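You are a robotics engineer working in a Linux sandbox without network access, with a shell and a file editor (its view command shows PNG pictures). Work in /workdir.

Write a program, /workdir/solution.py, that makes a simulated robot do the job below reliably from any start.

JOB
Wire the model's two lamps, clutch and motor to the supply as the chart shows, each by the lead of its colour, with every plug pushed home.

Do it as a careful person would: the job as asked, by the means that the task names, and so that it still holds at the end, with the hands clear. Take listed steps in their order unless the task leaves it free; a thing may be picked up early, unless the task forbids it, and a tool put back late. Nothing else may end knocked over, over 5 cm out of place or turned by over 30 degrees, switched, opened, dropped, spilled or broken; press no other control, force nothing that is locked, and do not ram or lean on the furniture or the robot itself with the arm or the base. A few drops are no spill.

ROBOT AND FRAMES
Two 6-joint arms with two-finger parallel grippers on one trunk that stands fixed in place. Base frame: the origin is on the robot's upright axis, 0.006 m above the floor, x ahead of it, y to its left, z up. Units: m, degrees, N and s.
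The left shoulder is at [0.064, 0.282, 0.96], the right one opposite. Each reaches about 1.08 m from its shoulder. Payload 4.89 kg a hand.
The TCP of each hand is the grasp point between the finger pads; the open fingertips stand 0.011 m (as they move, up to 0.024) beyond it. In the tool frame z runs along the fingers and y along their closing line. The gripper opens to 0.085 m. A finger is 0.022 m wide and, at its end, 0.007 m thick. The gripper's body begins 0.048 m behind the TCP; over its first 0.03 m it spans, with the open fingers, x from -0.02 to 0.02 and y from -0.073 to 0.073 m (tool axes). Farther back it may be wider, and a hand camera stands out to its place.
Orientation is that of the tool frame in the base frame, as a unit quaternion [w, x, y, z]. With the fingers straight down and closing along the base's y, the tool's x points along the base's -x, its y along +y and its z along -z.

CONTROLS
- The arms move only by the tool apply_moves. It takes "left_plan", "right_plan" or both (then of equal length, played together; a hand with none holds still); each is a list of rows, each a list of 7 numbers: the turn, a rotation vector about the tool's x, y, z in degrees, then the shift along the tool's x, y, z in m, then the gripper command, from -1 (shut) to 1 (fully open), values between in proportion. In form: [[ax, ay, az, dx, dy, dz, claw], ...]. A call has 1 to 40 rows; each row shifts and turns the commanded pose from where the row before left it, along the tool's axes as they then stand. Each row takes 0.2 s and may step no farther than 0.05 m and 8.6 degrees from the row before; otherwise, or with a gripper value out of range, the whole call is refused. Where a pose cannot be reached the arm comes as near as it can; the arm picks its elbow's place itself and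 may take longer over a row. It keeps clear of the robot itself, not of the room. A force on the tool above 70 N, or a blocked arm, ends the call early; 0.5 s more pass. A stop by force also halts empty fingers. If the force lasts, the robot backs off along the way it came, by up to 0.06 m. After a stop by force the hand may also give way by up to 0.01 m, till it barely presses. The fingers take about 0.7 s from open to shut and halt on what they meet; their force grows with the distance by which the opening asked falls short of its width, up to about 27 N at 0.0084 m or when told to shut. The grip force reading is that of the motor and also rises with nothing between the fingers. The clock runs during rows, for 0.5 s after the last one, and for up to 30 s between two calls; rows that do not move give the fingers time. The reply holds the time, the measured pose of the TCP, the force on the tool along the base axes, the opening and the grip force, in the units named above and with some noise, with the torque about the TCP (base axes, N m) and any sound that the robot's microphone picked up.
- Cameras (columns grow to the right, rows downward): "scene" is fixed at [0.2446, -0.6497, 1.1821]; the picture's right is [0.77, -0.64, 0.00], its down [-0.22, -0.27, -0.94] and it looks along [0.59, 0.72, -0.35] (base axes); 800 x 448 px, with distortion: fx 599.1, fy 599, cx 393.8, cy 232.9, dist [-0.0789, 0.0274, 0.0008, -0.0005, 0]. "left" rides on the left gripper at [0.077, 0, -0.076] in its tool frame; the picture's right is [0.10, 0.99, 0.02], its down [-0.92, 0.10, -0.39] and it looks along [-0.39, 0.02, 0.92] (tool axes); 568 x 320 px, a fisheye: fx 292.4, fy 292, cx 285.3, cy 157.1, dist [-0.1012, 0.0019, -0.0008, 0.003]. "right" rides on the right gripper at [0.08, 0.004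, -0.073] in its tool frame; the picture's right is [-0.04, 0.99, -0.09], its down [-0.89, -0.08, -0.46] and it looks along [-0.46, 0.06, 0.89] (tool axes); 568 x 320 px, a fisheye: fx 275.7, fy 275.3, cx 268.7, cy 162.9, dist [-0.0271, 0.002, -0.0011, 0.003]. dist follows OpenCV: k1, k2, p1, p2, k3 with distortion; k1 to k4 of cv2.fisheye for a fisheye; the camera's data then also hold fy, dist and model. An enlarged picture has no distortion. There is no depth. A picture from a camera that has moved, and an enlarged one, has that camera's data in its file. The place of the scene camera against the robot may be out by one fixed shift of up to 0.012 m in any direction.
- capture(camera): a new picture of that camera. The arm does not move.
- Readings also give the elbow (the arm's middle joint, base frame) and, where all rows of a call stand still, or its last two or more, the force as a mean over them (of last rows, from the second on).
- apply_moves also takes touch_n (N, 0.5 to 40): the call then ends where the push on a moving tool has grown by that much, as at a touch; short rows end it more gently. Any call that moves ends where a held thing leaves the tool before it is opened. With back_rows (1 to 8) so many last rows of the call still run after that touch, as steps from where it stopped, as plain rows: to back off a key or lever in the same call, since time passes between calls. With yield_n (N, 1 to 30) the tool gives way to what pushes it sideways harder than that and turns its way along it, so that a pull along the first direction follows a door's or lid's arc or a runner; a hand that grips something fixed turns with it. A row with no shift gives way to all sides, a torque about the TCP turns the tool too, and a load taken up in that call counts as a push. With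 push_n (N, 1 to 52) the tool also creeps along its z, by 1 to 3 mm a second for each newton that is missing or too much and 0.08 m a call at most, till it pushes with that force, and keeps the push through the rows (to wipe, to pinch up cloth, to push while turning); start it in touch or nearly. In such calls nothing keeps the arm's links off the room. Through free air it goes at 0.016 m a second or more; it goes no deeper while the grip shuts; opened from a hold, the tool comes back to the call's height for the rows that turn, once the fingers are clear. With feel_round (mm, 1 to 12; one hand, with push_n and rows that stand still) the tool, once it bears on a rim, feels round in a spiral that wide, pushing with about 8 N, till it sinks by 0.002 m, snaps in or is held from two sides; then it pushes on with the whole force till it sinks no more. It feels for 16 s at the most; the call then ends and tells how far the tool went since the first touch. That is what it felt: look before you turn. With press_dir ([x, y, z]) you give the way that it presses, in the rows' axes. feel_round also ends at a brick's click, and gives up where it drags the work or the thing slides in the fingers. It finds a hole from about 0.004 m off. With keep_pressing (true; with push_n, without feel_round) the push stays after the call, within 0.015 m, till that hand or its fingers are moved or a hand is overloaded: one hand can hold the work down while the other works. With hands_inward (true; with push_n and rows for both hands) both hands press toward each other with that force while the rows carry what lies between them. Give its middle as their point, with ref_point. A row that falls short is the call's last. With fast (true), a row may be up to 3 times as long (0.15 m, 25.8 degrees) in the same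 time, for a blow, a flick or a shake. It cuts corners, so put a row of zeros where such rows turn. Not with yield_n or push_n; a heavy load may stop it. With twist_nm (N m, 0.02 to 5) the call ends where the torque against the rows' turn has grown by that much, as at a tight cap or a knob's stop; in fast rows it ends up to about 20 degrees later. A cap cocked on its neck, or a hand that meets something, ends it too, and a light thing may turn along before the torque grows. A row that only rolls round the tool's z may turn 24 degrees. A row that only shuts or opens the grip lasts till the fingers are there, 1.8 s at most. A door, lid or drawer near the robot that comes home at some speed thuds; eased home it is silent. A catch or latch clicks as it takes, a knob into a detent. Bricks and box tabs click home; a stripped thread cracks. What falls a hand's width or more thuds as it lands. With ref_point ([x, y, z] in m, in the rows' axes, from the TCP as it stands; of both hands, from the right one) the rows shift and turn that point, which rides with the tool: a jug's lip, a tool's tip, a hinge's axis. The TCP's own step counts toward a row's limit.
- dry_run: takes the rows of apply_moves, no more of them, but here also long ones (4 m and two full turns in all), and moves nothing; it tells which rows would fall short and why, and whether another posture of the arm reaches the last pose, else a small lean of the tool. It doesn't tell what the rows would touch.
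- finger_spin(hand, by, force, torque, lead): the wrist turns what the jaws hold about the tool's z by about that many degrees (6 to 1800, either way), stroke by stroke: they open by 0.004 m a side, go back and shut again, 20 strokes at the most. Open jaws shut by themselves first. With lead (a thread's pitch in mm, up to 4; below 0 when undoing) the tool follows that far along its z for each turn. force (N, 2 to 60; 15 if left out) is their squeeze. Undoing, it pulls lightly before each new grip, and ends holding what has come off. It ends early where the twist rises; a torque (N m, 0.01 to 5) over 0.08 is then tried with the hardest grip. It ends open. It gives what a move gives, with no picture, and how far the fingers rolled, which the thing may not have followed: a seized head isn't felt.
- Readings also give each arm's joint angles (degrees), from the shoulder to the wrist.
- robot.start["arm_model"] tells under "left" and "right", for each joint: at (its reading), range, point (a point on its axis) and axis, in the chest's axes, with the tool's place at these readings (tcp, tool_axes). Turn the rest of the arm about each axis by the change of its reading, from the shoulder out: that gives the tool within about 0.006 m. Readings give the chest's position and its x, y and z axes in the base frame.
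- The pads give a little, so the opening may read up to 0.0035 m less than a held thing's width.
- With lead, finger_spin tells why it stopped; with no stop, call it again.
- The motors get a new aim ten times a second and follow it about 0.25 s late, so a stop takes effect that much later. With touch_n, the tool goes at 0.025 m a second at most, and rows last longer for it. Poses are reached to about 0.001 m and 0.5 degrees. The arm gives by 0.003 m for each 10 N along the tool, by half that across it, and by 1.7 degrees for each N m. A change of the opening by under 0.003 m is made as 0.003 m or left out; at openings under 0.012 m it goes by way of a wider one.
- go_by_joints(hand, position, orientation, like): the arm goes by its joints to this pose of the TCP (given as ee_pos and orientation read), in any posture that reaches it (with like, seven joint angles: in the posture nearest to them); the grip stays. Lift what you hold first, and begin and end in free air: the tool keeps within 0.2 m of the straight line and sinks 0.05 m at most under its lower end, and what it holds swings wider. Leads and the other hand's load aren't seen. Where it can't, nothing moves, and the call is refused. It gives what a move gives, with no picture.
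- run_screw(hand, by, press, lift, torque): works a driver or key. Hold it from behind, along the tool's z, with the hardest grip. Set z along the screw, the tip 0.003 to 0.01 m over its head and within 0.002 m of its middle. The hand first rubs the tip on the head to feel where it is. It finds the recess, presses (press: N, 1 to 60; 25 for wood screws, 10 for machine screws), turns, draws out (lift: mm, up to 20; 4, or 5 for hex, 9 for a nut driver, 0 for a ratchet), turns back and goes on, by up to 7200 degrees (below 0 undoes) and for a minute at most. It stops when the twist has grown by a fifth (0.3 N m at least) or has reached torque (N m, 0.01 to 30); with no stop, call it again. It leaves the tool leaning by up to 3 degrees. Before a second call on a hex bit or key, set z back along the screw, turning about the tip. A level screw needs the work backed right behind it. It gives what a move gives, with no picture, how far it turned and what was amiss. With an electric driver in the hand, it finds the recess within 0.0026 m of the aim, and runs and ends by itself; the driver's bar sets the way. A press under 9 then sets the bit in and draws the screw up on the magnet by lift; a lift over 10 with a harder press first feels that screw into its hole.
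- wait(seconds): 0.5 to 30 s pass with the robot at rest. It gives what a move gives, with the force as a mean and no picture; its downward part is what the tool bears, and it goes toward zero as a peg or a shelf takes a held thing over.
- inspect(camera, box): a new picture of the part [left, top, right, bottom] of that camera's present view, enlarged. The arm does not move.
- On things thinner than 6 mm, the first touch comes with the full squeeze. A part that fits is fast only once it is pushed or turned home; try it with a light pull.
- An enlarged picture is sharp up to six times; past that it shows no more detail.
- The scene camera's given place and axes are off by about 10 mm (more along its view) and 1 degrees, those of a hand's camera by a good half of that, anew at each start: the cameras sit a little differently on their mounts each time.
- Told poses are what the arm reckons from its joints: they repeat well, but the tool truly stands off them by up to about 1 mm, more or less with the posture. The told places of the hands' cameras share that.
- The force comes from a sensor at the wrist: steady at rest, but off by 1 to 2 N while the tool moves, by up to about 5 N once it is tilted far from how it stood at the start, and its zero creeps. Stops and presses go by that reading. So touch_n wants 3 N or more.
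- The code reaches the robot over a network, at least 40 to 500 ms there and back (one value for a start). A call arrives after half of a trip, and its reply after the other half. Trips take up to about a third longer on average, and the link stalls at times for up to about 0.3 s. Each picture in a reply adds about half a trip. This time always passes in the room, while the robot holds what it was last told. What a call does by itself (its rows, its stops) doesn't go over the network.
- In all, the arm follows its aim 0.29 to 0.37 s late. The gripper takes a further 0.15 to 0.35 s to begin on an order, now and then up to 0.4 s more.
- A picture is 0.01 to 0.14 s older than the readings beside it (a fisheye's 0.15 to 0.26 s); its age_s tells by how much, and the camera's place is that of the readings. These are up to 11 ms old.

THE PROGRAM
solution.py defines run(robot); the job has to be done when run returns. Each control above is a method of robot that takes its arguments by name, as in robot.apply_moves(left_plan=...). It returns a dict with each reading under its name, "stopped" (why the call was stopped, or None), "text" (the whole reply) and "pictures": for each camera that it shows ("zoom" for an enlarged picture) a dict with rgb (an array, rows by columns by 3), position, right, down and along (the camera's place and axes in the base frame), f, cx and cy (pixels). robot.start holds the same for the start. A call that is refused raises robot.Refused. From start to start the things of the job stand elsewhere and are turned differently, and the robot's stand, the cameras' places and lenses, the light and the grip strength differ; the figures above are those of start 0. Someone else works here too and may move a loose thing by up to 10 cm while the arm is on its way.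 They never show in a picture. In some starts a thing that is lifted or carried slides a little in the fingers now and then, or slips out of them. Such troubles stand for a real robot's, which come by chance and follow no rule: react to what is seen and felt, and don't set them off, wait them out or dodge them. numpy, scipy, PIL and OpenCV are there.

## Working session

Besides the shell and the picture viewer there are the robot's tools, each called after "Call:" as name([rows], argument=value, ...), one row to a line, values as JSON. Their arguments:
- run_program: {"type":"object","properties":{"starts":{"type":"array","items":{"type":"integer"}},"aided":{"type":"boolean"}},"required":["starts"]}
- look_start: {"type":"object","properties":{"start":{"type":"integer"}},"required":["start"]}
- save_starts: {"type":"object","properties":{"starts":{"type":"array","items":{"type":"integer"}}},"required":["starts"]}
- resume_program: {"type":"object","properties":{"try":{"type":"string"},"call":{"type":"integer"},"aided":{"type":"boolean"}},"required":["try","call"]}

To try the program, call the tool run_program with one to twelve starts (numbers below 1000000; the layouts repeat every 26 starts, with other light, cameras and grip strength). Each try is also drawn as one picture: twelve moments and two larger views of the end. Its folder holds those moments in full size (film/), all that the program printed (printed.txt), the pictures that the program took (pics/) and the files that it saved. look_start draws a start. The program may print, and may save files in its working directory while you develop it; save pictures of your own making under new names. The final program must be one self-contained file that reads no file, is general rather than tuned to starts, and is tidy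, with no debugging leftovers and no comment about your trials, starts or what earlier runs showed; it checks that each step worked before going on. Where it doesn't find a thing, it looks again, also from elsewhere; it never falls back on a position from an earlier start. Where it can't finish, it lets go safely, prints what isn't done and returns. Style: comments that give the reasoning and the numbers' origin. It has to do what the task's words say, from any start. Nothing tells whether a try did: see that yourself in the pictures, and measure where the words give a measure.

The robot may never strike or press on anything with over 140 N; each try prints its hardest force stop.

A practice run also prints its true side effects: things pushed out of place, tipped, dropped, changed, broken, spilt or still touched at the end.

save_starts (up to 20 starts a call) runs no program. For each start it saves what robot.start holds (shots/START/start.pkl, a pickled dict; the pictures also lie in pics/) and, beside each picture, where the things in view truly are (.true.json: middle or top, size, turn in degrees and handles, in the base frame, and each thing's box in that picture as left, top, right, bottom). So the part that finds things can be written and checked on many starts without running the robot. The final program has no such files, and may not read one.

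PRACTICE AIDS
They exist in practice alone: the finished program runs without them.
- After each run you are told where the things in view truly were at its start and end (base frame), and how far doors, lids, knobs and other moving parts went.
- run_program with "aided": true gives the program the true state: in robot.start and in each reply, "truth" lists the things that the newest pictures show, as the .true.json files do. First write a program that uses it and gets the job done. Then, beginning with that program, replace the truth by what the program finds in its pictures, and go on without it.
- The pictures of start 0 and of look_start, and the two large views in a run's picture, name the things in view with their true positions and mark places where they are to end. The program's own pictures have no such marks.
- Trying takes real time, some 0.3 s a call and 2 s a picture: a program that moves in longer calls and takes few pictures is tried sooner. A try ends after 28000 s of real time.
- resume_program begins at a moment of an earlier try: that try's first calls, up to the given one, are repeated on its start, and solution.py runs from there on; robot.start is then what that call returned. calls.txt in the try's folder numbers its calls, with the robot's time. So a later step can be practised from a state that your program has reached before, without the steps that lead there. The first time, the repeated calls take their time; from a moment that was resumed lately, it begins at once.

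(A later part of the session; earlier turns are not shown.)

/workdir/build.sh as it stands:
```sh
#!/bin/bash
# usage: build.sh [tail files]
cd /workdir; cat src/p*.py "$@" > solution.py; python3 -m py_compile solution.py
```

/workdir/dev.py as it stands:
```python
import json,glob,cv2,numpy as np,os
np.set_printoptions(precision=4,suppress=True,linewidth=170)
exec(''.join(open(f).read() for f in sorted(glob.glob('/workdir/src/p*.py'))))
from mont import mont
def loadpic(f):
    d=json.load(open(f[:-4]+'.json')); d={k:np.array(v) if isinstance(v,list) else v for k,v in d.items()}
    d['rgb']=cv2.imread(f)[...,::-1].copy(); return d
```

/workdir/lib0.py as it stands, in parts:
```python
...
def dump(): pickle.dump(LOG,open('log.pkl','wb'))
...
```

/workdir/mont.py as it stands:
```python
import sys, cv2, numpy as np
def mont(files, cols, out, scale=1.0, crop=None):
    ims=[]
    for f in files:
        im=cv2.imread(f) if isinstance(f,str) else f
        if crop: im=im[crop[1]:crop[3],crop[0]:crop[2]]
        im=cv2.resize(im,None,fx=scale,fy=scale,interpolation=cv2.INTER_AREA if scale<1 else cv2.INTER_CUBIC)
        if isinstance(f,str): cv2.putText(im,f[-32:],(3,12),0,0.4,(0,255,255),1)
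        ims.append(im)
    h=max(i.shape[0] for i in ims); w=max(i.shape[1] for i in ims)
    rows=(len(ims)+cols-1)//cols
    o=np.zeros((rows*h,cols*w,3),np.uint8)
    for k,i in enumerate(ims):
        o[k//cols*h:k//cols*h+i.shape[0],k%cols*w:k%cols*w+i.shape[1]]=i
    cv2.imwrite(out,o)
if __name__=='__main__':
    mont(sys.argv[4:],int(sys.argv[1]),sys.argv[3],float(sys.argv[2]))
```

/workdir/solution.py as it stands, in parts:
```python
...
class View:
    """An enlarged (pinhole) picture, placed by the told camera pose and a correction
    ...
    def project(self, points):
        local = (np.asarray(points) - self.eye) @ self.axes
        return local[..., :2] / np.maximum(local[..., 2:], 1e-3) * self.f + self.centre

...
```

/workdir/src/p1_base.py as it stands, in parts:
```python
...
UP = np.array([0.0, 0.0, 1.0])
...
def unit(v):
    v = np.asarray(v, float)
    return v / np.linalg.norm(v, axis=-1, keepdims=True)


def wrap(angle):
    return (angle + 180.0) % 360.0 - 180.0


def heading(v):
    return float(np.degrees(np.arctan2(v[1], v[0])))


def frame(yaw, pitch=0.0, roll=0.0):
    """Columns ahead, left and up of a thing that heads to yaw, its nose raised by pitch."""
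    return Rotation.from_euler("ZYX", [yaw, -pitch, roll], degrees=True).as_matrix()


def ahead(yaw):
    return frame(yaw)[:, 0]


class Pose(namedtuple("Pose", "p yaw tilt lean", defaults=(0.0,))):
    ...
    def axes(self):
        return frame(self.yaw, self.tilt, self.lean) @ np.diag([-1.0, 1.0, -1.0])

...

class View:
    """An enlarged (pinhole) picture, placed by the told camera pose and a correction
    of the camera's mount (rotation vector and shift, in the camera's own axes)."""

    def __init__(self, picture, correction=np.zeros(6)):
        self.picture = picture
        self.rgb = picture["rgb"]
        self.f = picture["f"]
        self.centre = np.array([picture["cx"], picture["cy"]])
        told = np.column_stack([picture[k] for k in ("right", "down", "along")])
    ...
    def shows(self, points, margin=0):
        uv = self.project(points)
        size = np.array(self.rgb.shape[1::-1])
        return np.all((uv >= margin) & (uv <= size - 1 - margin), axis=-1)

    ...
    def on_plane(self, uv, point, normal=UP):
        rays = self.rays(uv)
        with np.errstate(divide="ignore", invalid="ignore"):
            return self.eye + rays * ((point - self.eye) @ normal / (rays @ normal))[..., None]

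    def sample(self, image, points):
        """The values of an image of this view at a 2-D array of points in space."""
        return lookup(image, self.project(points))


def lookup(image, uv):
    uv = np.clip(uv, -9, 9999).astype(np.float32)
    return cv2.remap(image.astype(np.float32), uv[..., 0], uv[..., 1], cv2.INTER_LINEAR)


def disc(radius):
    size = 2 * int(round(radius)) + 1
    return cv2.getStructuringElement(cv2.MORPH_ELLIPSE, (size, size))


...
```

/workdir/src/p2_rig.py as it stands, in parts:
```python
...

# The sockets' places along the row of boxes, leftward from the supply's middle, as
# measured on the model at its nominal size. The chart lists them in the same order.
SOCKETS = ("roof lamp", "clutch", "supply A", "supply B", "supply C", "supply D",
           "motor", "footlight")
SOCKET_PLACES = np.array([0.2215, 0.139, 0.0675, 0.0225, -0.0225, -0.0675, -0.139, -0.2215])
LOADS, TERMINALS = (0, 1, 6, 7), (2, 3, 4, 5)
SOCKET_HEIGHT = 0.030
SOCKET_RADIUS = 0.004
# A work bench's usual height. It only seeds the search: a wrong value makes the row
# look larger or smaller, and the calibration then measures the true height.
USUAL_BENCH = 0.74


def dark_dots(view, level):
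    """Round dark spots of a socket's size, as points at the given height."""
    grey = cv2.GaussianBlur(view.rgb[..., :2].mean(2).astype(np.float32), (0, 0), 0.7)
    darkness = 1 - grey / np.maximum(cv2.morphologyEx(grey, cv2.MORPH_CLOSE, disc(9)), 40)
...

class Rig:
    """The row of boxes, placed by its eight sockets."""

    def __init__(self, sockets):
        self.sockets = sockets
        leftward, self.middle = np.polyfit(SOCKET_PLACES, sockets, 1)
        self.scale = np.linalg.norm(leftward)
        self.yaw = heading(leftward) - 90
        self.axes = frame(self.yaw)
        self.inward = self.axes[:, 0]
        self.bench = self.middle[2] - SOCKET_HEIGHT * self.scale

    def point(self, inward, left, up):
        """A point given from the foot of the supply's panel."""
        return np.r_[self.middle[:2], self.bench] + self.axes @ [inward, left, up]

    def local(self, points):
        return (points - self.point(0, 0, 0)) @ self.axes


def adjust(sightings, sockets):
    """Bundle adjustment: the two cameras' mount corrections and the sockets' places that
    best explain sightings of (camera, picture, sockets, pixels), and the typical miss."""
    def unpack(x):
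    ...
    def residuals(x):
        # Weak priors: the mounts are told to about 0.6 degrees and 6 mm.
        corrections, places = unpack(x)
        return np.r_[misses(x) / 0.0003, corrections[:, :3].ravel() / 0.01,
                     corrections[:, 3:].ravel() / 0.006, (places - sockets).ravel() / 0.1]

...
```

```bash
cd /workdir; cat > t3.py <<'E'
from dev import *
import pickle
ims=[];ch=[]
for f in sorted(glob.glob('runs/009_*/out.pkl'),key=lambda f:int(f.split('start')[1].split('/')[0])):
    o=pickle.load(open(f,'rb')); s=int(f.split('start')[1].split('/')[0])
    c,S,m=adjust(o['sight'],o['sockets']); g=Rig(S); l=g.local(S)
    t=[t for t in o['truth'] if 'plug' in t['name']][0]
    print(s,'miss %.2f'%(m*1e3),[len(x[2]) for x in o['sight']],'yaw %.1f sc %.3f'%(g.yaw,g.scale),'size',t['size'][2],'h %.4f'%(g.middle[2]-t['foot_top_z'][0]),g.middle)
    print('   v',(l[:,1]/g.scale*1e3).round(1),'in',(l[:,0]*1e3).round(1),'up',(l[:,2]*1e3).round(1))
    if s<3: print('   ',np.degrees(c[:,:3]).round(2).tolist(),(c[:,3:]*1e3).round(1).tolist(),[t for t in o['truth'] if 'chart' in t['name']])
    for k,p,_ in o['views']:
        im=p['rgb'][::-1,::-1,::-1].copy(); cv2.putText(im,f'{s} {k}',(5,560),0,0.8,(0,255,255),2)
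        if k=='chart': ch.append(im)
        elif s in(1,5,22): ims.append(im)
mont([i[110:] for i in ims+ch[:4]],4,'tmp/m1.png',0.85)
E
python3 t3.py
```

```text
0 miss 0.17 [8, 4, 4, 4, 5, 5, 8, 4, 6, 4, 5, 5] yaw -1.3 sc 0.999 size 0.061 h 0.0292 [0.8539 0.0627 0.7632]
   v [ 222.   137.9   68.2   22.7  -22.8  -68.2 -138.  -221.8] in [ 0.   0.1 -0.1 -0.  -0.1 -0.   0.   0. ] up [29.8 29.9 30.  30.  30.  30.  30.  30.1]
    [[-0.25, 0.28, -0.54], [0.37, -0.29, -0.15]] [[-3.0, -1.3, -5.9], [-6.1, 3.8, -5.2]] [{'name': 'wiring chart', 'centre': [1.118, 0.122, 0.913], 'size': [0.429, 0.197, 0.358], 'yaw': -106.0, 'tilt': 0, 'foot_top_z': [0.734, 1.092]}]
1 miss 0.09 [8, 4, 4, 4, 5, 5, 8, 4, 7, 4, 5, 5] yaw -6.8 sc 0.999 size 0.061 h 0.0287 [ 0.8186 -0.0267  0.7627]
   v [ 222.1  138.1   67.5   22.5  -22.5  -67.5 -138.1 -222. ] in [-0.2 -0.   0.1  0.1  0.1  0.1 -0.  -0.2] up [30.  29.9 29.9 29.9 29.9 30.  30.1 30.2]
    [[0.0, -0.06, 0.47], [-0.03, 0.26, 0.26]] [[-1.5, 3.0, 2.2], [1.0, 1.8, -6.6]] [{'name': 'wiring chart', 'centre': [1.051, -0.106, 0.919], 'size': [0.444, 0.204, 0.371], 'yaw': -89.0, 'tilt': 0, 'foot_top_z': [0.734, 1.105]}]
2 miss 0.39 [8, 4, 6, 5, 5, 5, 8, 4, 6, 5, 5, 5] yaw 14.6 sc 0.996 size 0.058 h 0.0287 [0.8312 0.2437 0.7737]
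   v [ 222.8  138.4   64.9   21.6  -21.7  -65.1 -138.4 -222.6] in [ 0.1 -0.1 -0.1 -0.  -0.   0.  -0.   0.1] up [29.3 29.6 29.9 29.9 29.9 30.  30.3 30.3]
    [[-0.18, 0.07, 0.25], [0.16, -0.18, -0.29]] [[-0.3, 5.3, 3.4], [5.4, -0.8, -13.4]] [{'name': 'wiring chart', 'centre': [1.084, 0.241, 0.909], 'size': [0.394, 0.181, 0.329], 'yaw': -84.0, 'tilt': 0, 'foot_top_z': [0.745, 1.073]}]
3 miss 0.16 [8, 4, 6, 5, 5, 5, 8, 4, 6, 6, 5, 5] yaw 6.8 sc 0.998 size 0.06 h 0.0289 [0.8109 0.0791 0.7669]
   v [ 222.4  138.2   66.5   22.2  -22.2  -66.6 -138.3 -222.2] in [-0.1 -0.1  0.   0.1  0.1  0.2  0.  -0.2] up [30.2 30.1 30.  29.9 29.8 29.8 29.8 30. ]
5 miss 1.58 [8, 4, 5, 5, 5, 8, 3, 6, 5, 5, 5] yaw -1.1 sc 0.998 size 0.059 h 0.0299 [ 0.8282 -0.0146  0.7599]
   v [ 222.3  138.1   65.7   21.6  -19.8  -66.4 -138.7 -222.7] in [  1.9   2.4   2.6   2.9 -19.5   3.    3.3   3.5] up [28.1 28.1 28.2 28.2 41.7 28.4 28.3 28.4]
7 miss 0.15 [8, 4, 6, 4, 5, 5, 8, 4, 6, 5, 5, 5] yaw -0.9 sc 0.998 size 0.06 h 0.0283 [0.8047 0.0471 0.7753]
   v [ 222.4  138.1   66.6   22.2  -22.2  -66.6 -138.2 -222.2] in [ 0.1 -0.2  0.   0.   0.1  0.1 -0.1 -0. ] up [29.6 29.9 29.8 29.9 29.9 30.  30.2 30.3]
14 miss 0.19 [8, 4, 4, 4, 5, 5, 8, 4, 6, 6, 5, 5] yaw -10.3 sc 0.997 size 0.058 h 0.0282 [ 0.7895 -0.2153  0.7592]
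   v [ 222.7  138.4   65.    21.7  -21.7  -65.1 -138.5 -222.6] in [-0.   0.1 -0.1 -0.  -0.1 -0.   0.2 -0.1] up [30.3 30.1 30.1 30.  29.9 29.8 29.6 29.5]
20 miss 0.11 [8, 4, 6, 6, 5, 5, 8, 4, 6, 6, 5, 5] yaw -4.9 sc 0.998 size 0.059 h 0.0286 [ 0.8359 -0.0474  0.7706]
   v [ 222.6  138.3   65.5   21.8  -21.9  -65.6 -138.3 -222.5] in [ 0.  -0.1  0.   0.   0.   0.1 -0.1 -0. ] up [29.9 29.9 29.9 29.9 29.9 29.9 30.1 30. ]
22 miss 2.21 [8, 4, 5, 3, 5, 5, 8, 4, 6, 6, 4, 5] yaw -4.8 sc 0.998 size 0.059 h 0.0273 [ 0.7932 -0.0315  0.7633]
   v [ 222.5  138.4   65.5   21.8  -21.9  -65.4 -138.3 -222.6] in [ 0.1  0.2  0.2  0.2 -1.4  0.1  0.3  0.2] up [30.  29.9 29.8 29.8 30.9 29.7 29.6 29.6]
```

View /workdir/tmp/m1.png

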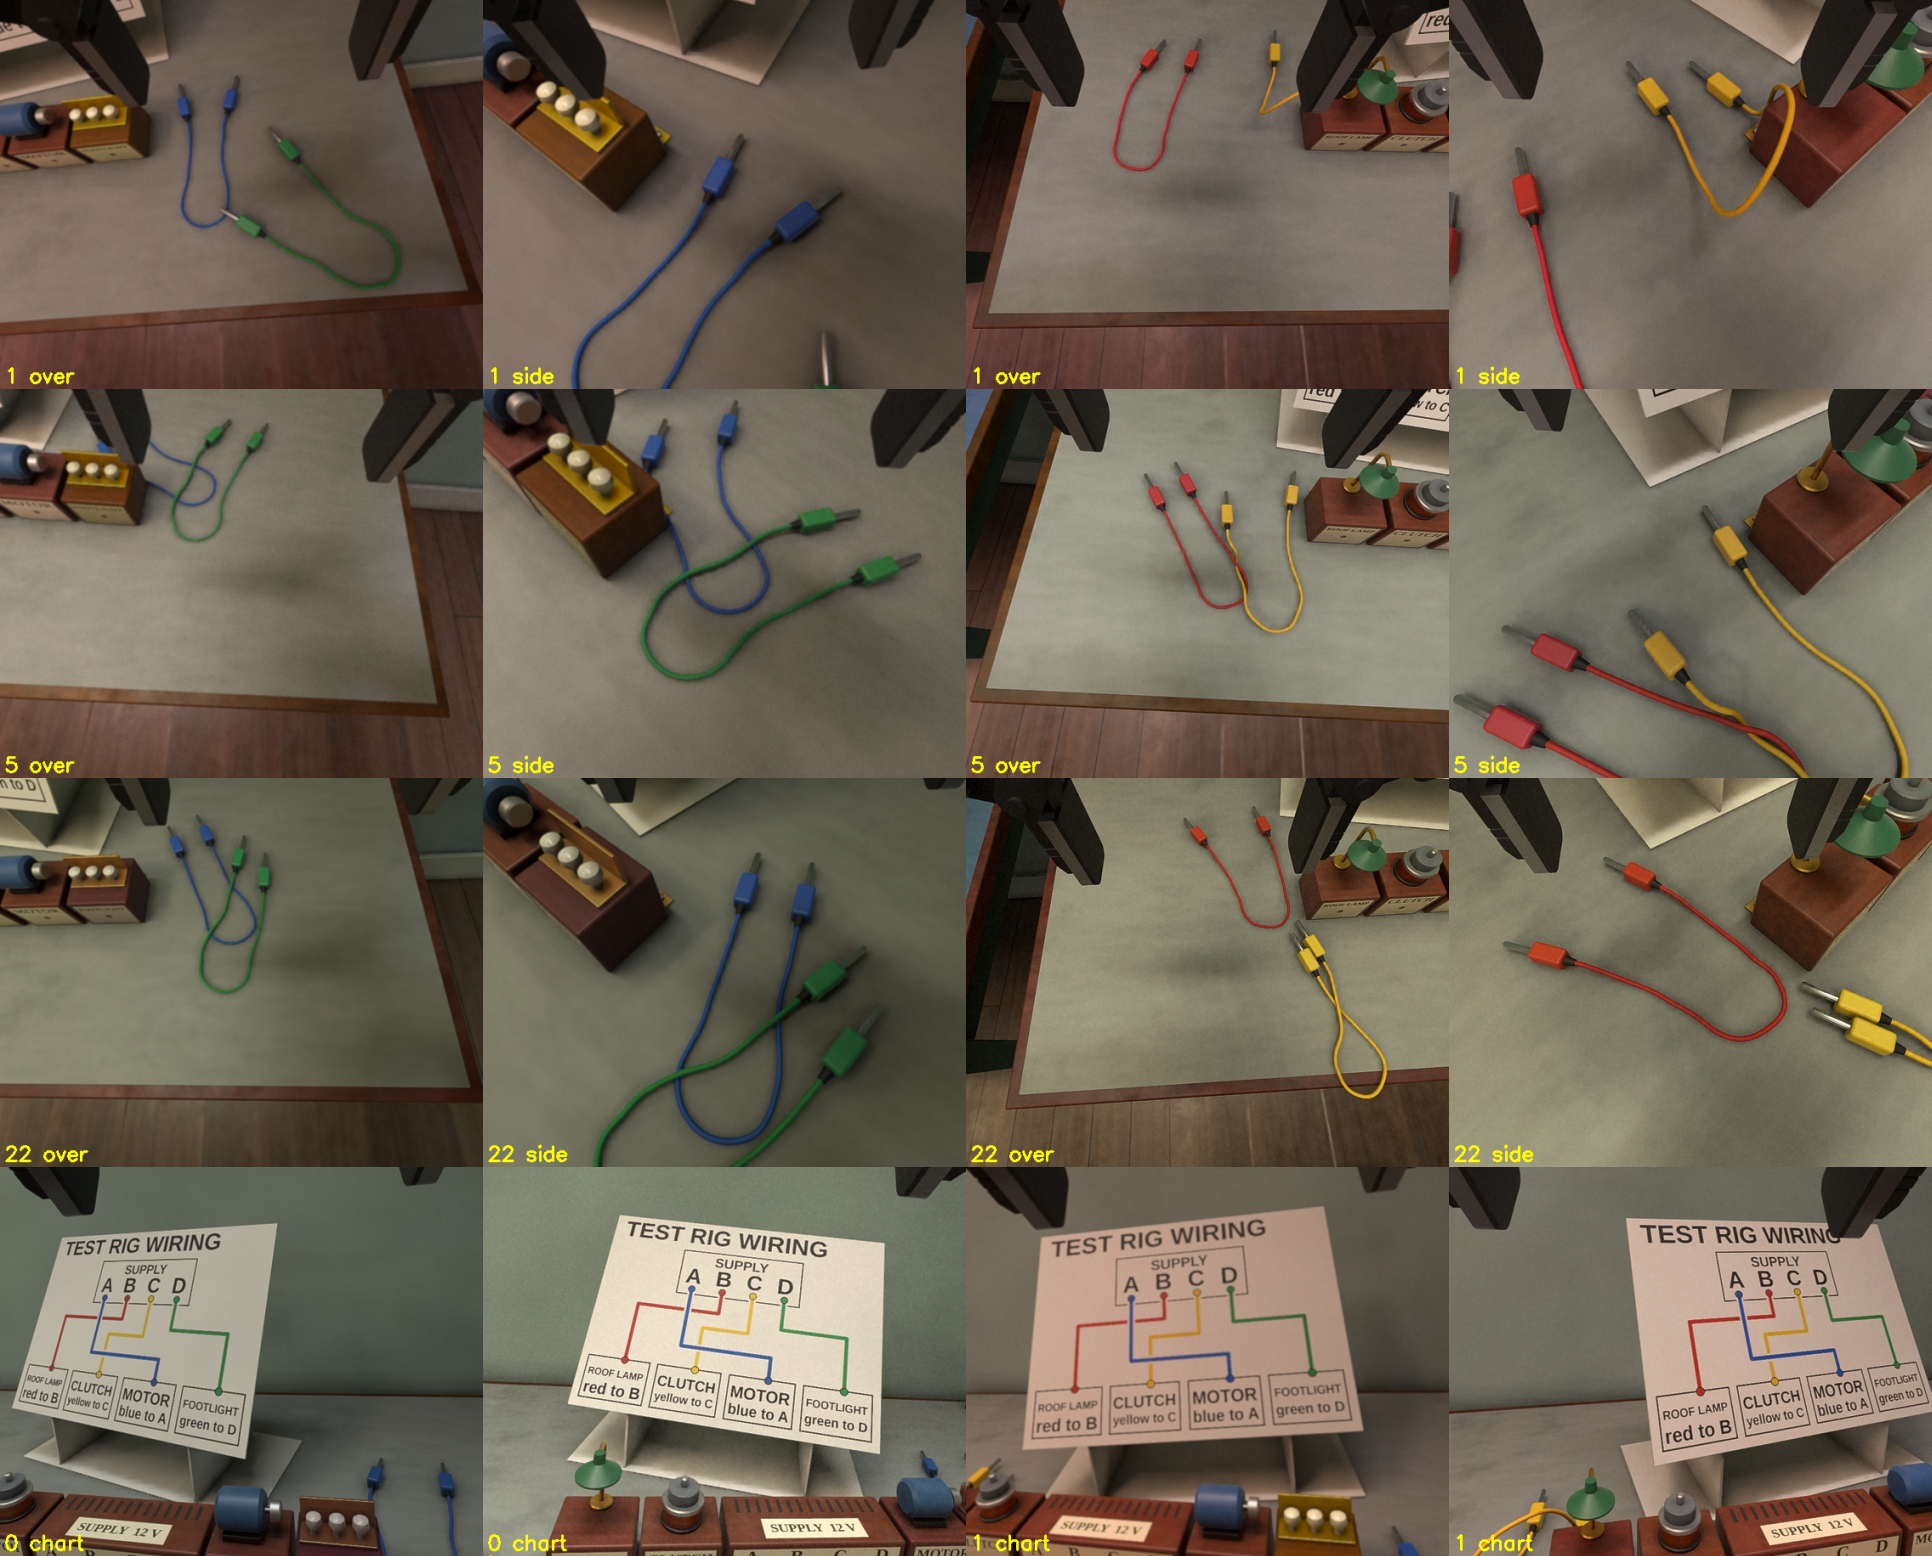

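```bash
cd /workdir
cat > t3.py <<'E'
from dev import *
import pickle
ims=[]
for s in (5,22,2):
    o=pickle.load(open(f'runs/009_start{s}/out.pkl','rb'))
    c,S,m=adjust(o['sight'],o['sockets']); g=Rig(S)
    for n,(cam,p,idx,px) in enumerate(o['sight']):
        v=View(p,c[cam]); e=np.linalg.norm(v.project(S[idx])-px,axis=1)*np.linalg.norm(S[idx]-v.eye,axis=1)/v.f*1e3
        if e.max()>1:
            print(s,n,idx,e.round(1))
            im=p['rgb'][...,::-1].copy()
            for u in px: cv2.circle(im,tuple(u.round().astype(int)),9,(0,255,0),1)
            y=int(px[:,1].mean()); ims.append(im[y-60:y+60][::-1,::-1])
    for f in glob.glob(f'runs/009_start{s}/out.pkl'): print([t for t in o['truth'] if 'chart' in t['name']])
mont(ims[:2]+ims[-4:],2,'tmp/m1.png',1)
E
python3 t3.py
```

```text
5 0 [0, 1, 2, 3, 4, 5, 6, 7] [0.2 0.1 0.1 0.1 1.8 0.1 0.1 0.2]
5 2 [0, 1, 2, 3, 4] [0.6 0.5 0.5 0.6 3.5]
5 3 [3, 4, 5, 6, 7] [0.4 1.5 0.2 0.2 0.4]
5 4 [1, 2, 3, 4, 5] [0.1 0.1 0.2 9.5 0.2]
5 5 [0, 1, 2, 3, 4, 5, 6, 7] [0.2 0.  0.2 0.2 1.8 0.2 0.1 0.1]
5 7 [2, 3, 4, 5, 6, 7] [0.3 0.3 9.2 0.2 0.3 0.3]
5 10 [2, 3, 4, 5, 6] [ 0.2  0.2 10.4  0.   0.2]
[{'name': 'wiring chart', 'centre': [1.056, 0.072, 0.895], 'size': [0.395, 0.181, 0.329], 'yaw': -97.0, 'tilt': 0, 'foot_top_z': [0.73, 1.06]}]
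22 2 [0, 1, 2, 3, 4] [ 0.2  0.2  0.3  0.3 26.7]
22 11 [2, 3, 4, 5, 6] [0.1 0.1 1.2 0.3 0.4]
[{'name': 'wiring chart', 'centre': [1.047, -0.023, 0.922], 'size': [0.446, 0.205, 0.372], 'yaw': -105.0, 'tilt': 0, 'foot_top_z': [0.736, 1.108]}]
2 2 [0, 1, 2, 3, 4, 5] [0.3 0.5 0.7 0.8 0.9 1. ]
2 11 [2, 3, 4, 5, 6] [1.4 1.3 1.2 1.1 1. ]
[{'name': 'wiring chart', 'centre': [1.084, 0.241, 0.909], 'size': [0.394, 0.181, 0.329], 'yaw': -84.0, 'tilt': 0, 'foot_top_z': [0.745, 1.073]}]
```

View /workdir/tmp/m1.png

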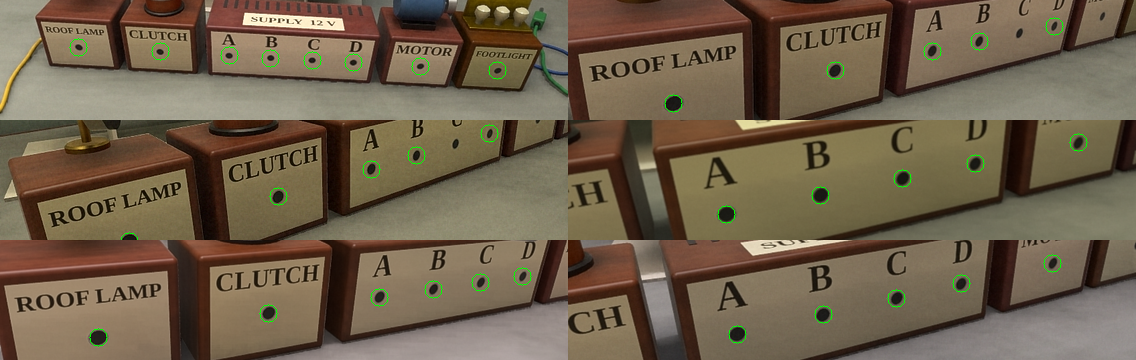

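```bash
cd /workdir; python3 - <<'E'
s=open('src/p2_rig.py').read()
s=s.replace('''# The sockets' places along the row of boxes, leftward from the supply's middle, as
# measured on the model at its nominal size. The chart lists them in the same order.''','''# The sockets' places along the row of boxes, leftward from the supply's middle. These
# and all other sizes are measured on the model at its nominal size; each box and plug
# grows about its own middle with the supply's socket pitch.''')
s=s.replace("[0.2215, 0.139, 0.0675, 0.0225, -0.0225, -0.0675, -0.139, -0.2215]","[0.2218, 0.1379, 0.0675, 0.0225, -0.0225, -0.0675, -0.1379, -0.2218]")
s=s.replace("SOCKET_HEIGHT = 0.030","SOCKET_HEIGHT = 0.029")
s=s.replace('''SOCKET_RADIUS = 0.004
''','''SOCKET_RADIUS = 0.004
# The row of boxes, then the lamp, clutch, motor and footlights that stand on it, as
# ranges inward, leftward and upward from the foot of the supply's panel.
RIG_PARTS = (((0, 0.074), (-0.264, 0.264), (0, 0.062)),
             ((0.005, 0.07), (0.197, 0.247), (0.06, 0.15)),
             ((0.01, 0.062), (0.112, 0.164), (0.06, 0.11)),
             ((0.012, 0.06), (-0.175, -0.11), (0.06, 0.11)),
             ((0.015, 0.06), (-0.258, -0.186), (0.06, 0.098)))
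''')
a=s.index('class Rig:'); b=s.index('    def point(self')
s=s[:a]+'''class Rig:
    """The row of boxes, placed by its eight sockets."""

    def __init__(self, sockets):
        self.sockets = sockets
        leftward, self.middle = np.polyfit(SOCKET_PLACES, sockets, 1)
        self.yaw = heading(leftward) - 90
        self.axes = frame(self.yaw)
        self.inward = self.axes[:, 0]
        supply = list(TERMINALS)
        self.scale = np.polyfit(SOCKET_PLACES[supply], sockets[supply] @ self.axes[:, 1], 1)[0]
        self.bench = self.middle[2] - SOCKET_HEIGHT * self.scale

    def regular(self):
        """Where the sockets would be in an exactly straight and level row."""
        places = SOCKET_PLACES * np.where(np.isin(range(8), TERMINALS), self.scale, 1)
        return self.middle + np.outer(places, self.axes[:, 1])

    def boxes(self):
        return [Box(self.point(*np.mean(part, 1)), self.axes, np.ptp(part, 1) / 2)
                for part in RIG_PARTS]

'''+s[b:]
s=s.replace('''        # Weak priors: the mounts are told to about 0.6 degrees and 6 mm.
''','''        # Priors: the mounts are told to about 0.6 degrees and 6 mm; the row is straight.
''').replace('''(places - sockets).ravel() / 0.1]''','''(places - sockets).ravel() / 0.1,
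                     (places - Rig(places).regular()).ravel() / 0.0005]''')
open('src/p2_rig.py','w').write(s)
s=open('src/p1_base.py').read()
s=s.replace('''class View:
''','''class Box(namedtuple("Box", "middle axes half")):
    def distance(self, points):
        """How far points lie outside the box; negative inside."""
        out = np.abs((points - self.middle) @ self.axes) - self.half
        return np.linalg.norm(np.maximum(out, 0), axis=-1) + np.minimum(out.max(-1), 0)

    def corners(self):
        signs = np.array(list(itertools.product((-1, 1), repeat=3)))
        return self.middle + (signs * self.half) @ self.axes.T

    def hides(self, eye, points):
        """Whether the box cuts the lines of sight from eye to points."""
        start, run = (eye - self.middle) @ self.axes, (points - eye) @ self.axes + 1e-12
        low, high = (-self.half - start) / run, (self.half - start) / run
        enter, leave = np.minimum(low, high).max(-1), np.maximum(low, high).min(-1)
        return (enter < leave) & (enter < 1) & (leave > 0)


class View:
''')
open('src/p1_base.py','w').write(s)
E
cat > t4.py <<'E'
from dev import *
import pickle
def truth(s):
    T={}
    for k in (s%26,s%26+26):
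      for c in ['scene','left','right']:
        if os.path.exists(f'shots/{k}'):
          for t in json.load(open(f'shots/{k}/pics/000_{c}.true.json'))['things']:
            if 'plug' in t['name']: T[(t['name'],tuple(np.round(t['centre'],2)))]=t
    return list(T.values())
def load(s):
    f=f'tmp/cal{s}.pkl'; o=pickle.load(open(f'runs/009_start{s}/out.pkl','rb'))
    if not os.path.exists(f):
        S=o['sockets'].copy(); S[4]=2*S[3]-S[2]
        sg=[]
        for cam,p,idx,px in o['sight']:
            v=View(p,o['corr'][cam]); ok=np.linalg.norm(v.project(S[idx])-px,axis=1)<8
            sg.append((cam,p,list(np.array(idx)[ok]),px[ok]))
        pickle.dump(adjust(sg,S),open(f,'wb'))
    c,S,m=pickle.load(open(f,'rb'))
    return Rig(S),[(k,View(p,c[int(np.allclose(cc,o['corr'][1]))])) for k,p,cc in o['views']],m
SS=[0,1,2,3,5,7,14,20,22]
def drawbox(im,v,b,col=(0,255,0)):
    c=v.project(b.corners())
    for i in range(8):
        for j in (1,2,4):
            if not i&j: cv2.line(im,tuple(c[i].round().astype(int)),tuple(c[i+j].round().astype(int)),col,1)
if __name__=='__main__':
  st={}
  for s in SS:
    g,vs,m=load(s); T=truth(s)
    print(s,'%.2f'%(m*1e3),'%.3f'%g.scale,T[0]['size'],'%.4f'%g.bench,np.median([t['foot_top_z'][0] for t in T]))
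    for k,v in vs:
        if k=='chart': continue
        wb=np.median(v.rgb[100:350,150:420].reshape(-1,3),0)
        hsv=cv2.cvtColor((v.rgb/wb).astype(np.float32),cv2.COLOR_RGB2HSV)
        for t in T:
            X=np.array(t['centre'])-0.015*ahead(t['yaw']+90)+UP*0.008
            if v.shows(X,5):
                u=v.project(X).round().astype(int); h=hsv[u[1],u[0]].copy(); h[0]=wrap(h[0]-100)+100
                if h[1]>0.3 and not any(b.hides(v.eye,X) for b in g.boxes()): st.setdefault(t['name'],[]).append(h)
        for nm,X in (('wood',g.point(0.012,0.255,0.06)),):
            if v.shows(X,5):
                u=v.project(X).round().astype(int); h=hsv[u[1],u[0]].copy(); h[0]=wrap(h[0]-100)+100; st.setdefault(nm,[]).append(h)
  for k,h in st.items(): print(k,len(h),np.percentile(h,[0,10,50,90,100],axis=0).T.round(2).tolist())
  g,vs,m=load(0); ims=[]
  for k,v in vs:
    if k=='over': continue
    im=v.rgb[...,::-1].copy()
    for b in g.boxes(): drawbox(im,v,b)
    im=im[::-1,::-1]; ims.append(im[300:] if k=='chart' else im[80:348])
  mont(ims,2,'tmp/m1.png',1.2)
E
python3 t4.py
```

```text
0 0.17 1.010 [0.016, 0.016, 0.061] 0.7339 0.734
1 0.09 0.999 [0.016, 0.016, 0.061] 0.7337 0.734
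2 0.39 0.960 [0.015, 0.015, 0.058] 0.7459 0.745
3 0.16 0.985 [0.015, 0.015, 0.06] 0.7383 0.738
5 0.14 0.977 [0.015, 0.015, 0.059] 0.7305 0.73
7 0.15 0.985 [0.015, 0.015, 0.06] 0.7468 0.747
14 0.19 0.961 [0.015, 0.015, 0.058] 0.7313 0.731
20 0.11 0.970 [0.015, 0.015, 0.059] 0.7425 0.742
22 0.14 0.968 [0.015, 0.015, 0.059] 0.7354 0.736
blue plug 30 [[218.53, 220.08, 223.34, 225.16, 227.06], [0.45, 0.52, 0.67, 0.72, 0.76], [1.14, 1.21, 1.56, 2.05, 2.22]]
green plug 30 [[130.96, 134.95, 137.42, 140.12, 143.8], [0.35, 0.46, 0.57, 0.61, 0.65], [0.8, 0.88, 1.02, 1.26, 1.44]]
red plug 31 [[-9.21, -6.93, 3.05, 9.97, 10.81], [0.58, 0.6, 0.69, 0.77, 0.79], [1.06, 1.27, 1.45, 1.66, 2.02]]
yellow plug 32 [[38.5, 41.25, 45.38, 48.68, 49.29], [0.54, 0.61, 0.67, 0.75, 0.8], [1.33, 1.46, 1.61, 1.97, 2.29]]
wood 18 [[4.37, 5.48, 13.06, 17.87, 21.11], [0.44, 0.47, 0.52, 0.58, 0.71], [0.71, 0.77, 0.86, 1.01, 1.08]]
```

View /workdir/tmp/m1.png

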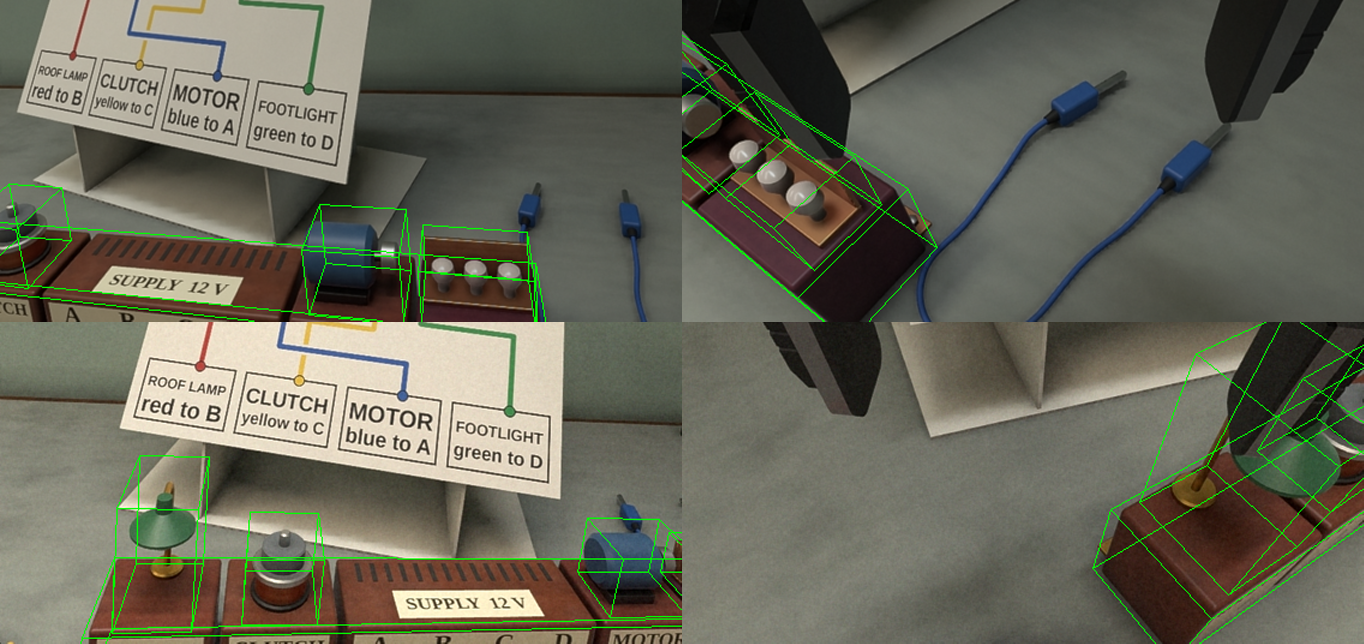

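```bash
cd /workdir; python3 - <<'E'
s=open('src/p2_rig.py').read()
s=s.replace("((0, 0.074), (-0.264, 0.264), (0, 0.062))","((0, 0.073), (-0.263, 0.263), (0, 0.061))").replace("(0.06, 0.15)","(0.06, 0.142)").replace("((0.015, 0.06), (-0.258","((0.015, 0.066), (-0.258")
open('src/p2_rig.py','w').write(s)
E
cat > src/p3_chart.py <<'E'
# ---------------------------------------------------------------- the chart

# Hues of the leads and of the chart's lines, once the light's cast is taken out.
HUES = {"red": 1, "yellow": 45, "green": 137, "blue": 223}


def hue_match(hsv, colour):
    """1 near the colour's hue, fading to 0. Red and yellow are close, so they get less room."""
    room = 24 if colour in ("red", "yellow") else 40
    return np.clip((room - np.abs(wrap(hsv[..., 0] - HUES[colour]))) / 8, 0, 1)


def read_chart(view, rig):
    """For each colour its (load, terminal), and the pixels of the lines' lower ends.

    A line starts at a terminal above and ends at a load below. Terminals and loads are
    drawn in the model's order, so the ends' ranks from the left tell the wiring. None
    unless both sets of ends form an even row."""
    rgb = cv2.GaussianBlur(view.rgb.astype(np.float32), (0, 0), 0.8)
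    paper = cv2.morphologyEx(rgb, cv2.MORPH_CLOSE, disc(8))
    hsv = cv2.cvtColor(rgb / np.maximum(paper, 60), cv2.COLOR_RGB2HSV)
    pixels = np.stack(np.meshgrid(*map(np.arange, rgb.shape[1::-1])), -1)
    # Heights on a plane about where the chart stands keep the bench's things out.
    places = view.on_plane(pixels, rig.point(0.25, 0, 0), rig.inward)
    _, left, up = np.moveaxis(rig.local(places), -1, 0)
    inked = (hsv[..., 1] * hsv[..., 2] > 0.22) & (up > 0.125) & (up < 0.36) & (np.abs(left) < 0.4)
    for box in rig.boxes():
        inked[inked] = ~box.hides(view.eye, places[inked])
    ends = []
    for colour in HUES:
        pieces, _ = ndimage.label(inked & (hue_match(hsv, colour) > 0.5), np.ones((3, 3)))
        line = (pieces > 0) & (np.bincount(pieces.ravel())[pieces] >= 20)
        if not line.any():
            return None
        tips = (line & (up < up[line].min() + 0.007), line & (up > up[line].max() - 0.007))
        ends.append([[left[tip].mean(), up[tip].mean(), *pixels[tip].mean(0)] for tip in tips])
    ranks, rows = [], np.swapaxes(ends, 0, 1)
    for row in rows:
        order = np.argsort(-row[:, 0])
        steps = np.diff(row[order, :2], axis=0)
        if np.abs(steps - steps.mean(0)).max() > 0.3 * abs(steps[:, 0].mean()):
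            return None
        ranks.append(np.argsort(order))
    wiring = {c: (LOADS[i], TERMINALS[j]) for c, i, j in zip(HUES, *ranks)}
    return wiring, rows[0][np.argsort(ranks[0]), 2:]


def triangulate(views, pixels):
    across = [np.eye(3) - np.outer(ray, ray) for ray in map(View.rays, views, pixels)]
    return np.linalg.solve(sum(across), sum(a @ view.eye for a, view in zip(across, views)))


def chart_box(views, lower_ends, rig):
    """The room that the chart's stand takes, from its lines' lower ends in two views."""
    dots = np.array([triangulate(views, pixels) for pixels in zip(*lower_ends)])
    pitch = np.linalg.norm(dots[0] - dots[3]) / 3
    axes = frame(heading(dots[0] - dots[3]) - 90)
    # The stand's half sizes and its middle, in pitches of these ends.
    half = np.array([1.0, 2.2, 1.85]) * pitch
    middle = dots.mean(0) + 0.5 * pitch * axes[:, 0]
    return Box(np.r_[middle[:2], rig.bench + half[2]], axes, half)


E
cat > src/p4_plug.py <<'E'
# ---------------------------------------------------------------- plugs and cables

# A plug is a rounded square body with a pin ahead and a black boot behind.
BODY_LENGTH, BODY_WIDTH, BODY_ROUNDING = 0.031, 0.0156, 0.002
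PIN_LENGTH, BOOT_LENGTH, CABLE_WIDTH = 0.0294, 0.010, 0.005


class Plug(namedtuple("Plug", "middle axes scale")):
    """The middle of a plug's body, and its axes: along the pin, left and up."""

    @property
    def yaw(self):
        return heading(self.axes[:, 0])

    @property
    def pitch(self):
        return float(np.degrees(np.arcsin(self.axes[2, 0])))

    @property
    def tip(self):
        return self.along(BODY_LENGTH / 2 + PIN_LENGTH)

    def along(self, distance):
        return self.middle + np.multiply.outer(distance, self.axes[:, 0]) * self.scale

    def body(self, grown=0.0):
        half = np.array([BODY_LENGTH, BODY_WIDTH, BODY_WIDTH]) / 2 * self.scale
        return Box(self.middle, self.axes, half + grown)


class Colours:
    """A view's colours, with the cast taken out by the bench's grey."""

    def __init__(self, view, grey):
        self.view = view
        rgb = cv2.GaussianBlur(view.rgb.astype(np.float32), (0, 0), 0.6) / np.float32(grey)
        self.hsv = cv2.cvtColor(rgb, cv2.COLOR_RGB2HSV)
        self.brightness = self.hsv[..., 2]

    def strength(self, colour):
        """How much of the colour each pixel has; the bench's brightness counts 1."""
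        return hue_match(self.hsv, colour) * self.hsv[..., 1] * self.brightness

    def purity(self, colour):
        """Like strength, but hardly changed by shade; the offset quiets dark noise."""
        return self.strength(colour) / (self.brightness + 0.12)


def bench_grey(view, rig):
    """The colour of the bench top before the supply."""
    patch = [[rig.point(-i, j, 0) for i in np.linspace(0.03, 0.12, 10)]
             for j in np.linspace(-0.15, 0.15, 20)]
    return np.median(view.sample(view.rgb, np.array(patch)), (0, 1))


def outline(view, plug, count=96):
    """Points around the body's silhouette, and their outward normals, in pixels."""
    ball = unit([v for v in itertools.product((-1, -0.4, 0, 0.4, 1), repeat=3) if any(v)])
    skin = plug.body(-BODY_ROUNDING).corners()[:, None] + BODY_ROUNDING * ball
    hull = cv2.convexHull(view.project(skin.reshape(-1, 3)).astype(np.float32))[:, 0]
    hull = np.vstack([hull, hull[:1]])
    run = np.r_[0, np.cumsum(np.linalg.norm(np.diff(hull, axis=0), axis=1))]
    at = np.arange(count) * run[-1] / count
    points = np.column_stack([np.interp(at, run, hull[:, i]) for i in (0, 1)])
    normals = unit(np.roll(points, -1, 0) - np.roll(points, 1, 0)) @ [[0, -1], [1, 0]]
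    return points, normals * np.sign(np.sum(normals * (points - points.mean(0))))


def edge_rays(view, purity, plug, reach):
    """Rays to where the colour ends, within reach of the plug's expected silhouette,
    and the share of the silhouette on which such an edge shows."""
    points, normals = outline(view, plug)
    per_metre = view.f / ((plug.middle - view.eye) @ view.axes[:, 2])
    # The boot and the cable cover a part of the silhouette.
    tail = view.project(plug.along(-BODY_LENGTH / 2 - np.linspace(0, 0.025, 14)))
    free = np.linalg.norm(points[:, None] - tail, axis=2).min(1) > 0.0048 * per_metre
    points, normals = points[free], normals[free]
    blur = max(0.8, 0.00012 * per_metre)
    offsets = np.arange(-1, 1.001, 1 / 40) * (reach * per_metre + 2 * blur)
    profiles = lookup(purity, points[:, None] + offsets[:, None] * normals[:, None])
    sigma = blur / (offsets[1] - offsets[0])
    drops = -ndimage.gaussian_filter1d(profiles, sigma, order=1, mode="nearest") * sigma * 2.5
    best = (drops * (1 - 0.5 * (offsets / offsets[-1]) ** 2)).argmax(1)
    edges = points + offsets[best, None] * normals
    inside = np.all((edges > 3) & (edges < np.subtract(purity.shape[::-1], 4)), axis=1)
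    clear = (drops[np.arange(len(best)), best] > 0.07) & inside
    return view.rays(edges[clear]), clear.mean()


def grazing(view, rays, plug):
    """How far each ray passes outside the body; zero on its true silhouette."""
    depths = np.linalg.norm(plug.middle - view.eye) + np.arange(-0.02, 0.02, 0.0006)
    points = view.eye + depths[:, None, None] * rays
    return plug.body(-BODY_ROUNDING).distance(points).min(0) - BODY_ROUNDING


def fit_plug(view, purity, guess, leeway, reaches=(0.003, 0.0015, 0.0008)):
    """Fit the body to the colour's edges. leeway is how far it may well be from guess:
    along its three axes, then about them. Gives the plug and the share of its silhouette
    that lies on an edge."""
    leeway = np.asarray(leeway, float)

    def placed(x):
        turn = Rotation.from_rotvec(x[3:] * leeway[3:], degrees=True).as_matrix()
        return Plug(guess.middle + guess.axes @ (x[:3] * leeway[:3]), guess.axes @ turn, guess.scale)

    # An edge is good to half a pixel, and the body's shape to 0.1 mm.
    noise = 0.0001 + 0.5 * np.linalg.norm(guess.middle - view.eye) / view.f
    x = np.zeros(6)
    for reach in reaches:
        rays, share = edge_rays(view, purity, placed(x), reach)
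        if len(rays) < 12:
            return guess, 0.0
        x = least_squares(lambda x: np.r_[grazing(view, rays, placed(x)) / noise / 2, x], x,
                          loss="soft_l1", diff_step=1e-3, max_nfev=15).x
    return placed(x), share * np.mean(np.abs(grazing(view, rays, placed(x))) < 3 * noise)


def spot_plugs(colours, colour, middles, scale):
    """Plugs that lie flat with their middles among the given points, best first.

    A plug shows as an evenly coloured top, then a dark gap for the boot, then colour
    again for the cable, with no colour on the pin or on at least one side."""
    view, strength = colours.view, colours.strength(colour)
    top, rear = BODY_WIDTH / 2, -BODY_LENGTH / 2
    middles = middles[view.sample(strength, middles[:, None] + top * UP)[:, 0] > 0.2]
    probes = {"top": [(x, y, top) for x in (-0.012, -0.004, 0.004, 0.012) for y in (-0.0045, 0.0045)],
              "boot": [(rear - x, 0, 0.003) for x in (0.005, 0.0075)],
              "cable": [(rear - BOOT_LENGTH - 0.006, y, 0) for y in (-0.002, 0, 0.002)],
              "pin": [(-rear + x, 0, 0.002) for x in (0.009, 0.016, 0.023)],
              "sides": [(x, y, 0) for y in (-0.014, 0.014) for x in (-0.01, 0, 0.01)]}
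    options = []
    for yaw in range(0, 360, 8) if len(middles) else ():
        axes = frame(yaw)
        at = {k: middles[:, None] + scale * np.array(v) @ axes.T for k, v in probes.items()}
        seen = {k: view.sample(strength, points) for k, points in at.items()}
        level = seen["top"].mean(1) + 1e-6
        share = {k: np.minimum(v / level[:, None], 1) for k, v in seen.items()}
        sides = share["sides"].reshape(-1, 2, 3).mean(2)
        dimness = (view.sample(colours.brightness, at["boot"]).mean(1)
                   / (view.sample(colours.brightness, at["top"]).mean(1) + 1e-6))
        score = (share["top"].min(1) - share["boot"].mean(1) - 0.7 * dimness
                 + 0.6 * np.minimum(share["cable"].max(1), 0.7) - 0.4 * share["pin"].mean(1)
                 - 0.4 * sides.min(1) - 0.15 * sides.max(1))
        options += [(score[i], Plug(middles[i], axes, scale)) for i in np.flatnonzero(score > 0.1)]
    plugs = []
    for score, plug in sorted(options, key=lambda option: -option[0]):
        if all(other.body(0.004).distance(plug.middle) > 0 for _, other in plugs):
            plugs.append((score, plug))
    return plugs


E
cat > t5.py <<'E'
from t4 import *
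import time
CH={0:(1.118,.122,-16,.429),1:(1.051,-.106,1,.444),2:(1.084,.241,6,.394),3:(1.046,.144,17,0),5:(1.056,.072,-7,.395),7:(1.048,.084,-15,0),22:(1.047,-.023,-15,.446)}
for s in SS:
    g,vs,m=load(s); T=truth(s); o=pickle.load(open(f'runs/009_start{s}/out.pkl','rb'))
    cv=[v for k,v in vs if k=='chart']; r=[read_chart(v,g) for v in cv]
    b=chart_box(cv,[x[1] for x in r],g)
    print(s,r[0][0]==r[1][0]=={'red':(0,3),'yellow':(1,4),'green':(7,5),'blue':(6,2)},b.middle,'%.0f'%heading(b.axes[:,0]),b.half*2,CH.get(s))
    greys=[[bench_grey(View(p,o['corr'][c]),g) for cam,p,_,_ in o['sight'] if cam==c][0] for c in (0,1)]
    for n,(k,v) in enumerate(vs):
        if k=='chart': continue
        C=Colours(v,greys[1-n//3]); out=''
        t0=time.time()
        uv=np.stack(np.meshgrid(np.arange(0,568,2),np.arange(0,568,2)),-1).reshape(-1,2)
        for col in HUES:
            u=uv[C.strength(col)[uv[:,1],uv[:,0]]>0.2]
            M=v.on_plane(u,UP*(g.bench+0.0156))-UP*0.0078; l=g.local(M)
            ok=(l[:,0]>-0.25)&(l[:,0]<0.4)
            for bb in g.boxes()+[b]: ok&=~bb.hides(v.eye,M+UP*0.0078)
            for sc,p in spot_plugs(C,col,M[ok][:30000],g.scale):
                q,sh=fit_plug(v,C.purity(col),p,(0.003,0.003,0.0003,1,1,8))
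                e=min(((np.linalg.norm(q.along(PIN_LENGTH/2)-t['centre'])*1e3,wrap(q.yaw-90-t['yaw'])) for t in T if col in t['name']))
                out+=' %s%s %.2f/%.2f %.1f,%.0f'%('!!' if e[0]>4 else '',col[0],sc,sh,*e)
        print('  ',k,out,'%.1fs'%(time.time()-t0))
E
python3 t5.py
```

```text
Traceback (most recent call last):
  File "/workdir/t5.py", line 7, in <module>
    b=chart_box(cv,[x[1] for x in r],g)
                    ~^^^
TypeError: 'NoneType' object is not subscriptable
```

```bash
cd /workdir; cat > t6.py <<'E'
from t4 import *
import inspect
src=open('src/p3_chart.py').read().replace("        if not line.any():","        DBG[line]=BGR[colour]\n        if not line.any():")
BGR={'red':(0,0,255),'yellow':(0,255,255),'green':(0,255,0),'blue':(255,0,0)}
exec(src); ims=[]
for s in SS:
    g,vs,m=load(s)
    for k,v in vs:
        if k=='chart':
            DBG=v.rgb[...,::-1]//2; r=read_chart(v,g); print(s,r is not None,end='; ')
            if r is None: ims.append(DBG[::-1,::-1][130:500])
mont(ims[:6],3,'tmp/m1.png',0.8)
E
python3 t6.py
```

```text
0 False; 0 True; 1 True; 1 False; 2 True; 2 True; 3 False; 3 True; 5 False; 5 True; 7 False; 7 True; 14 True; 14 False; 20 True; 20 False; 22 True; 22 True; 
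```

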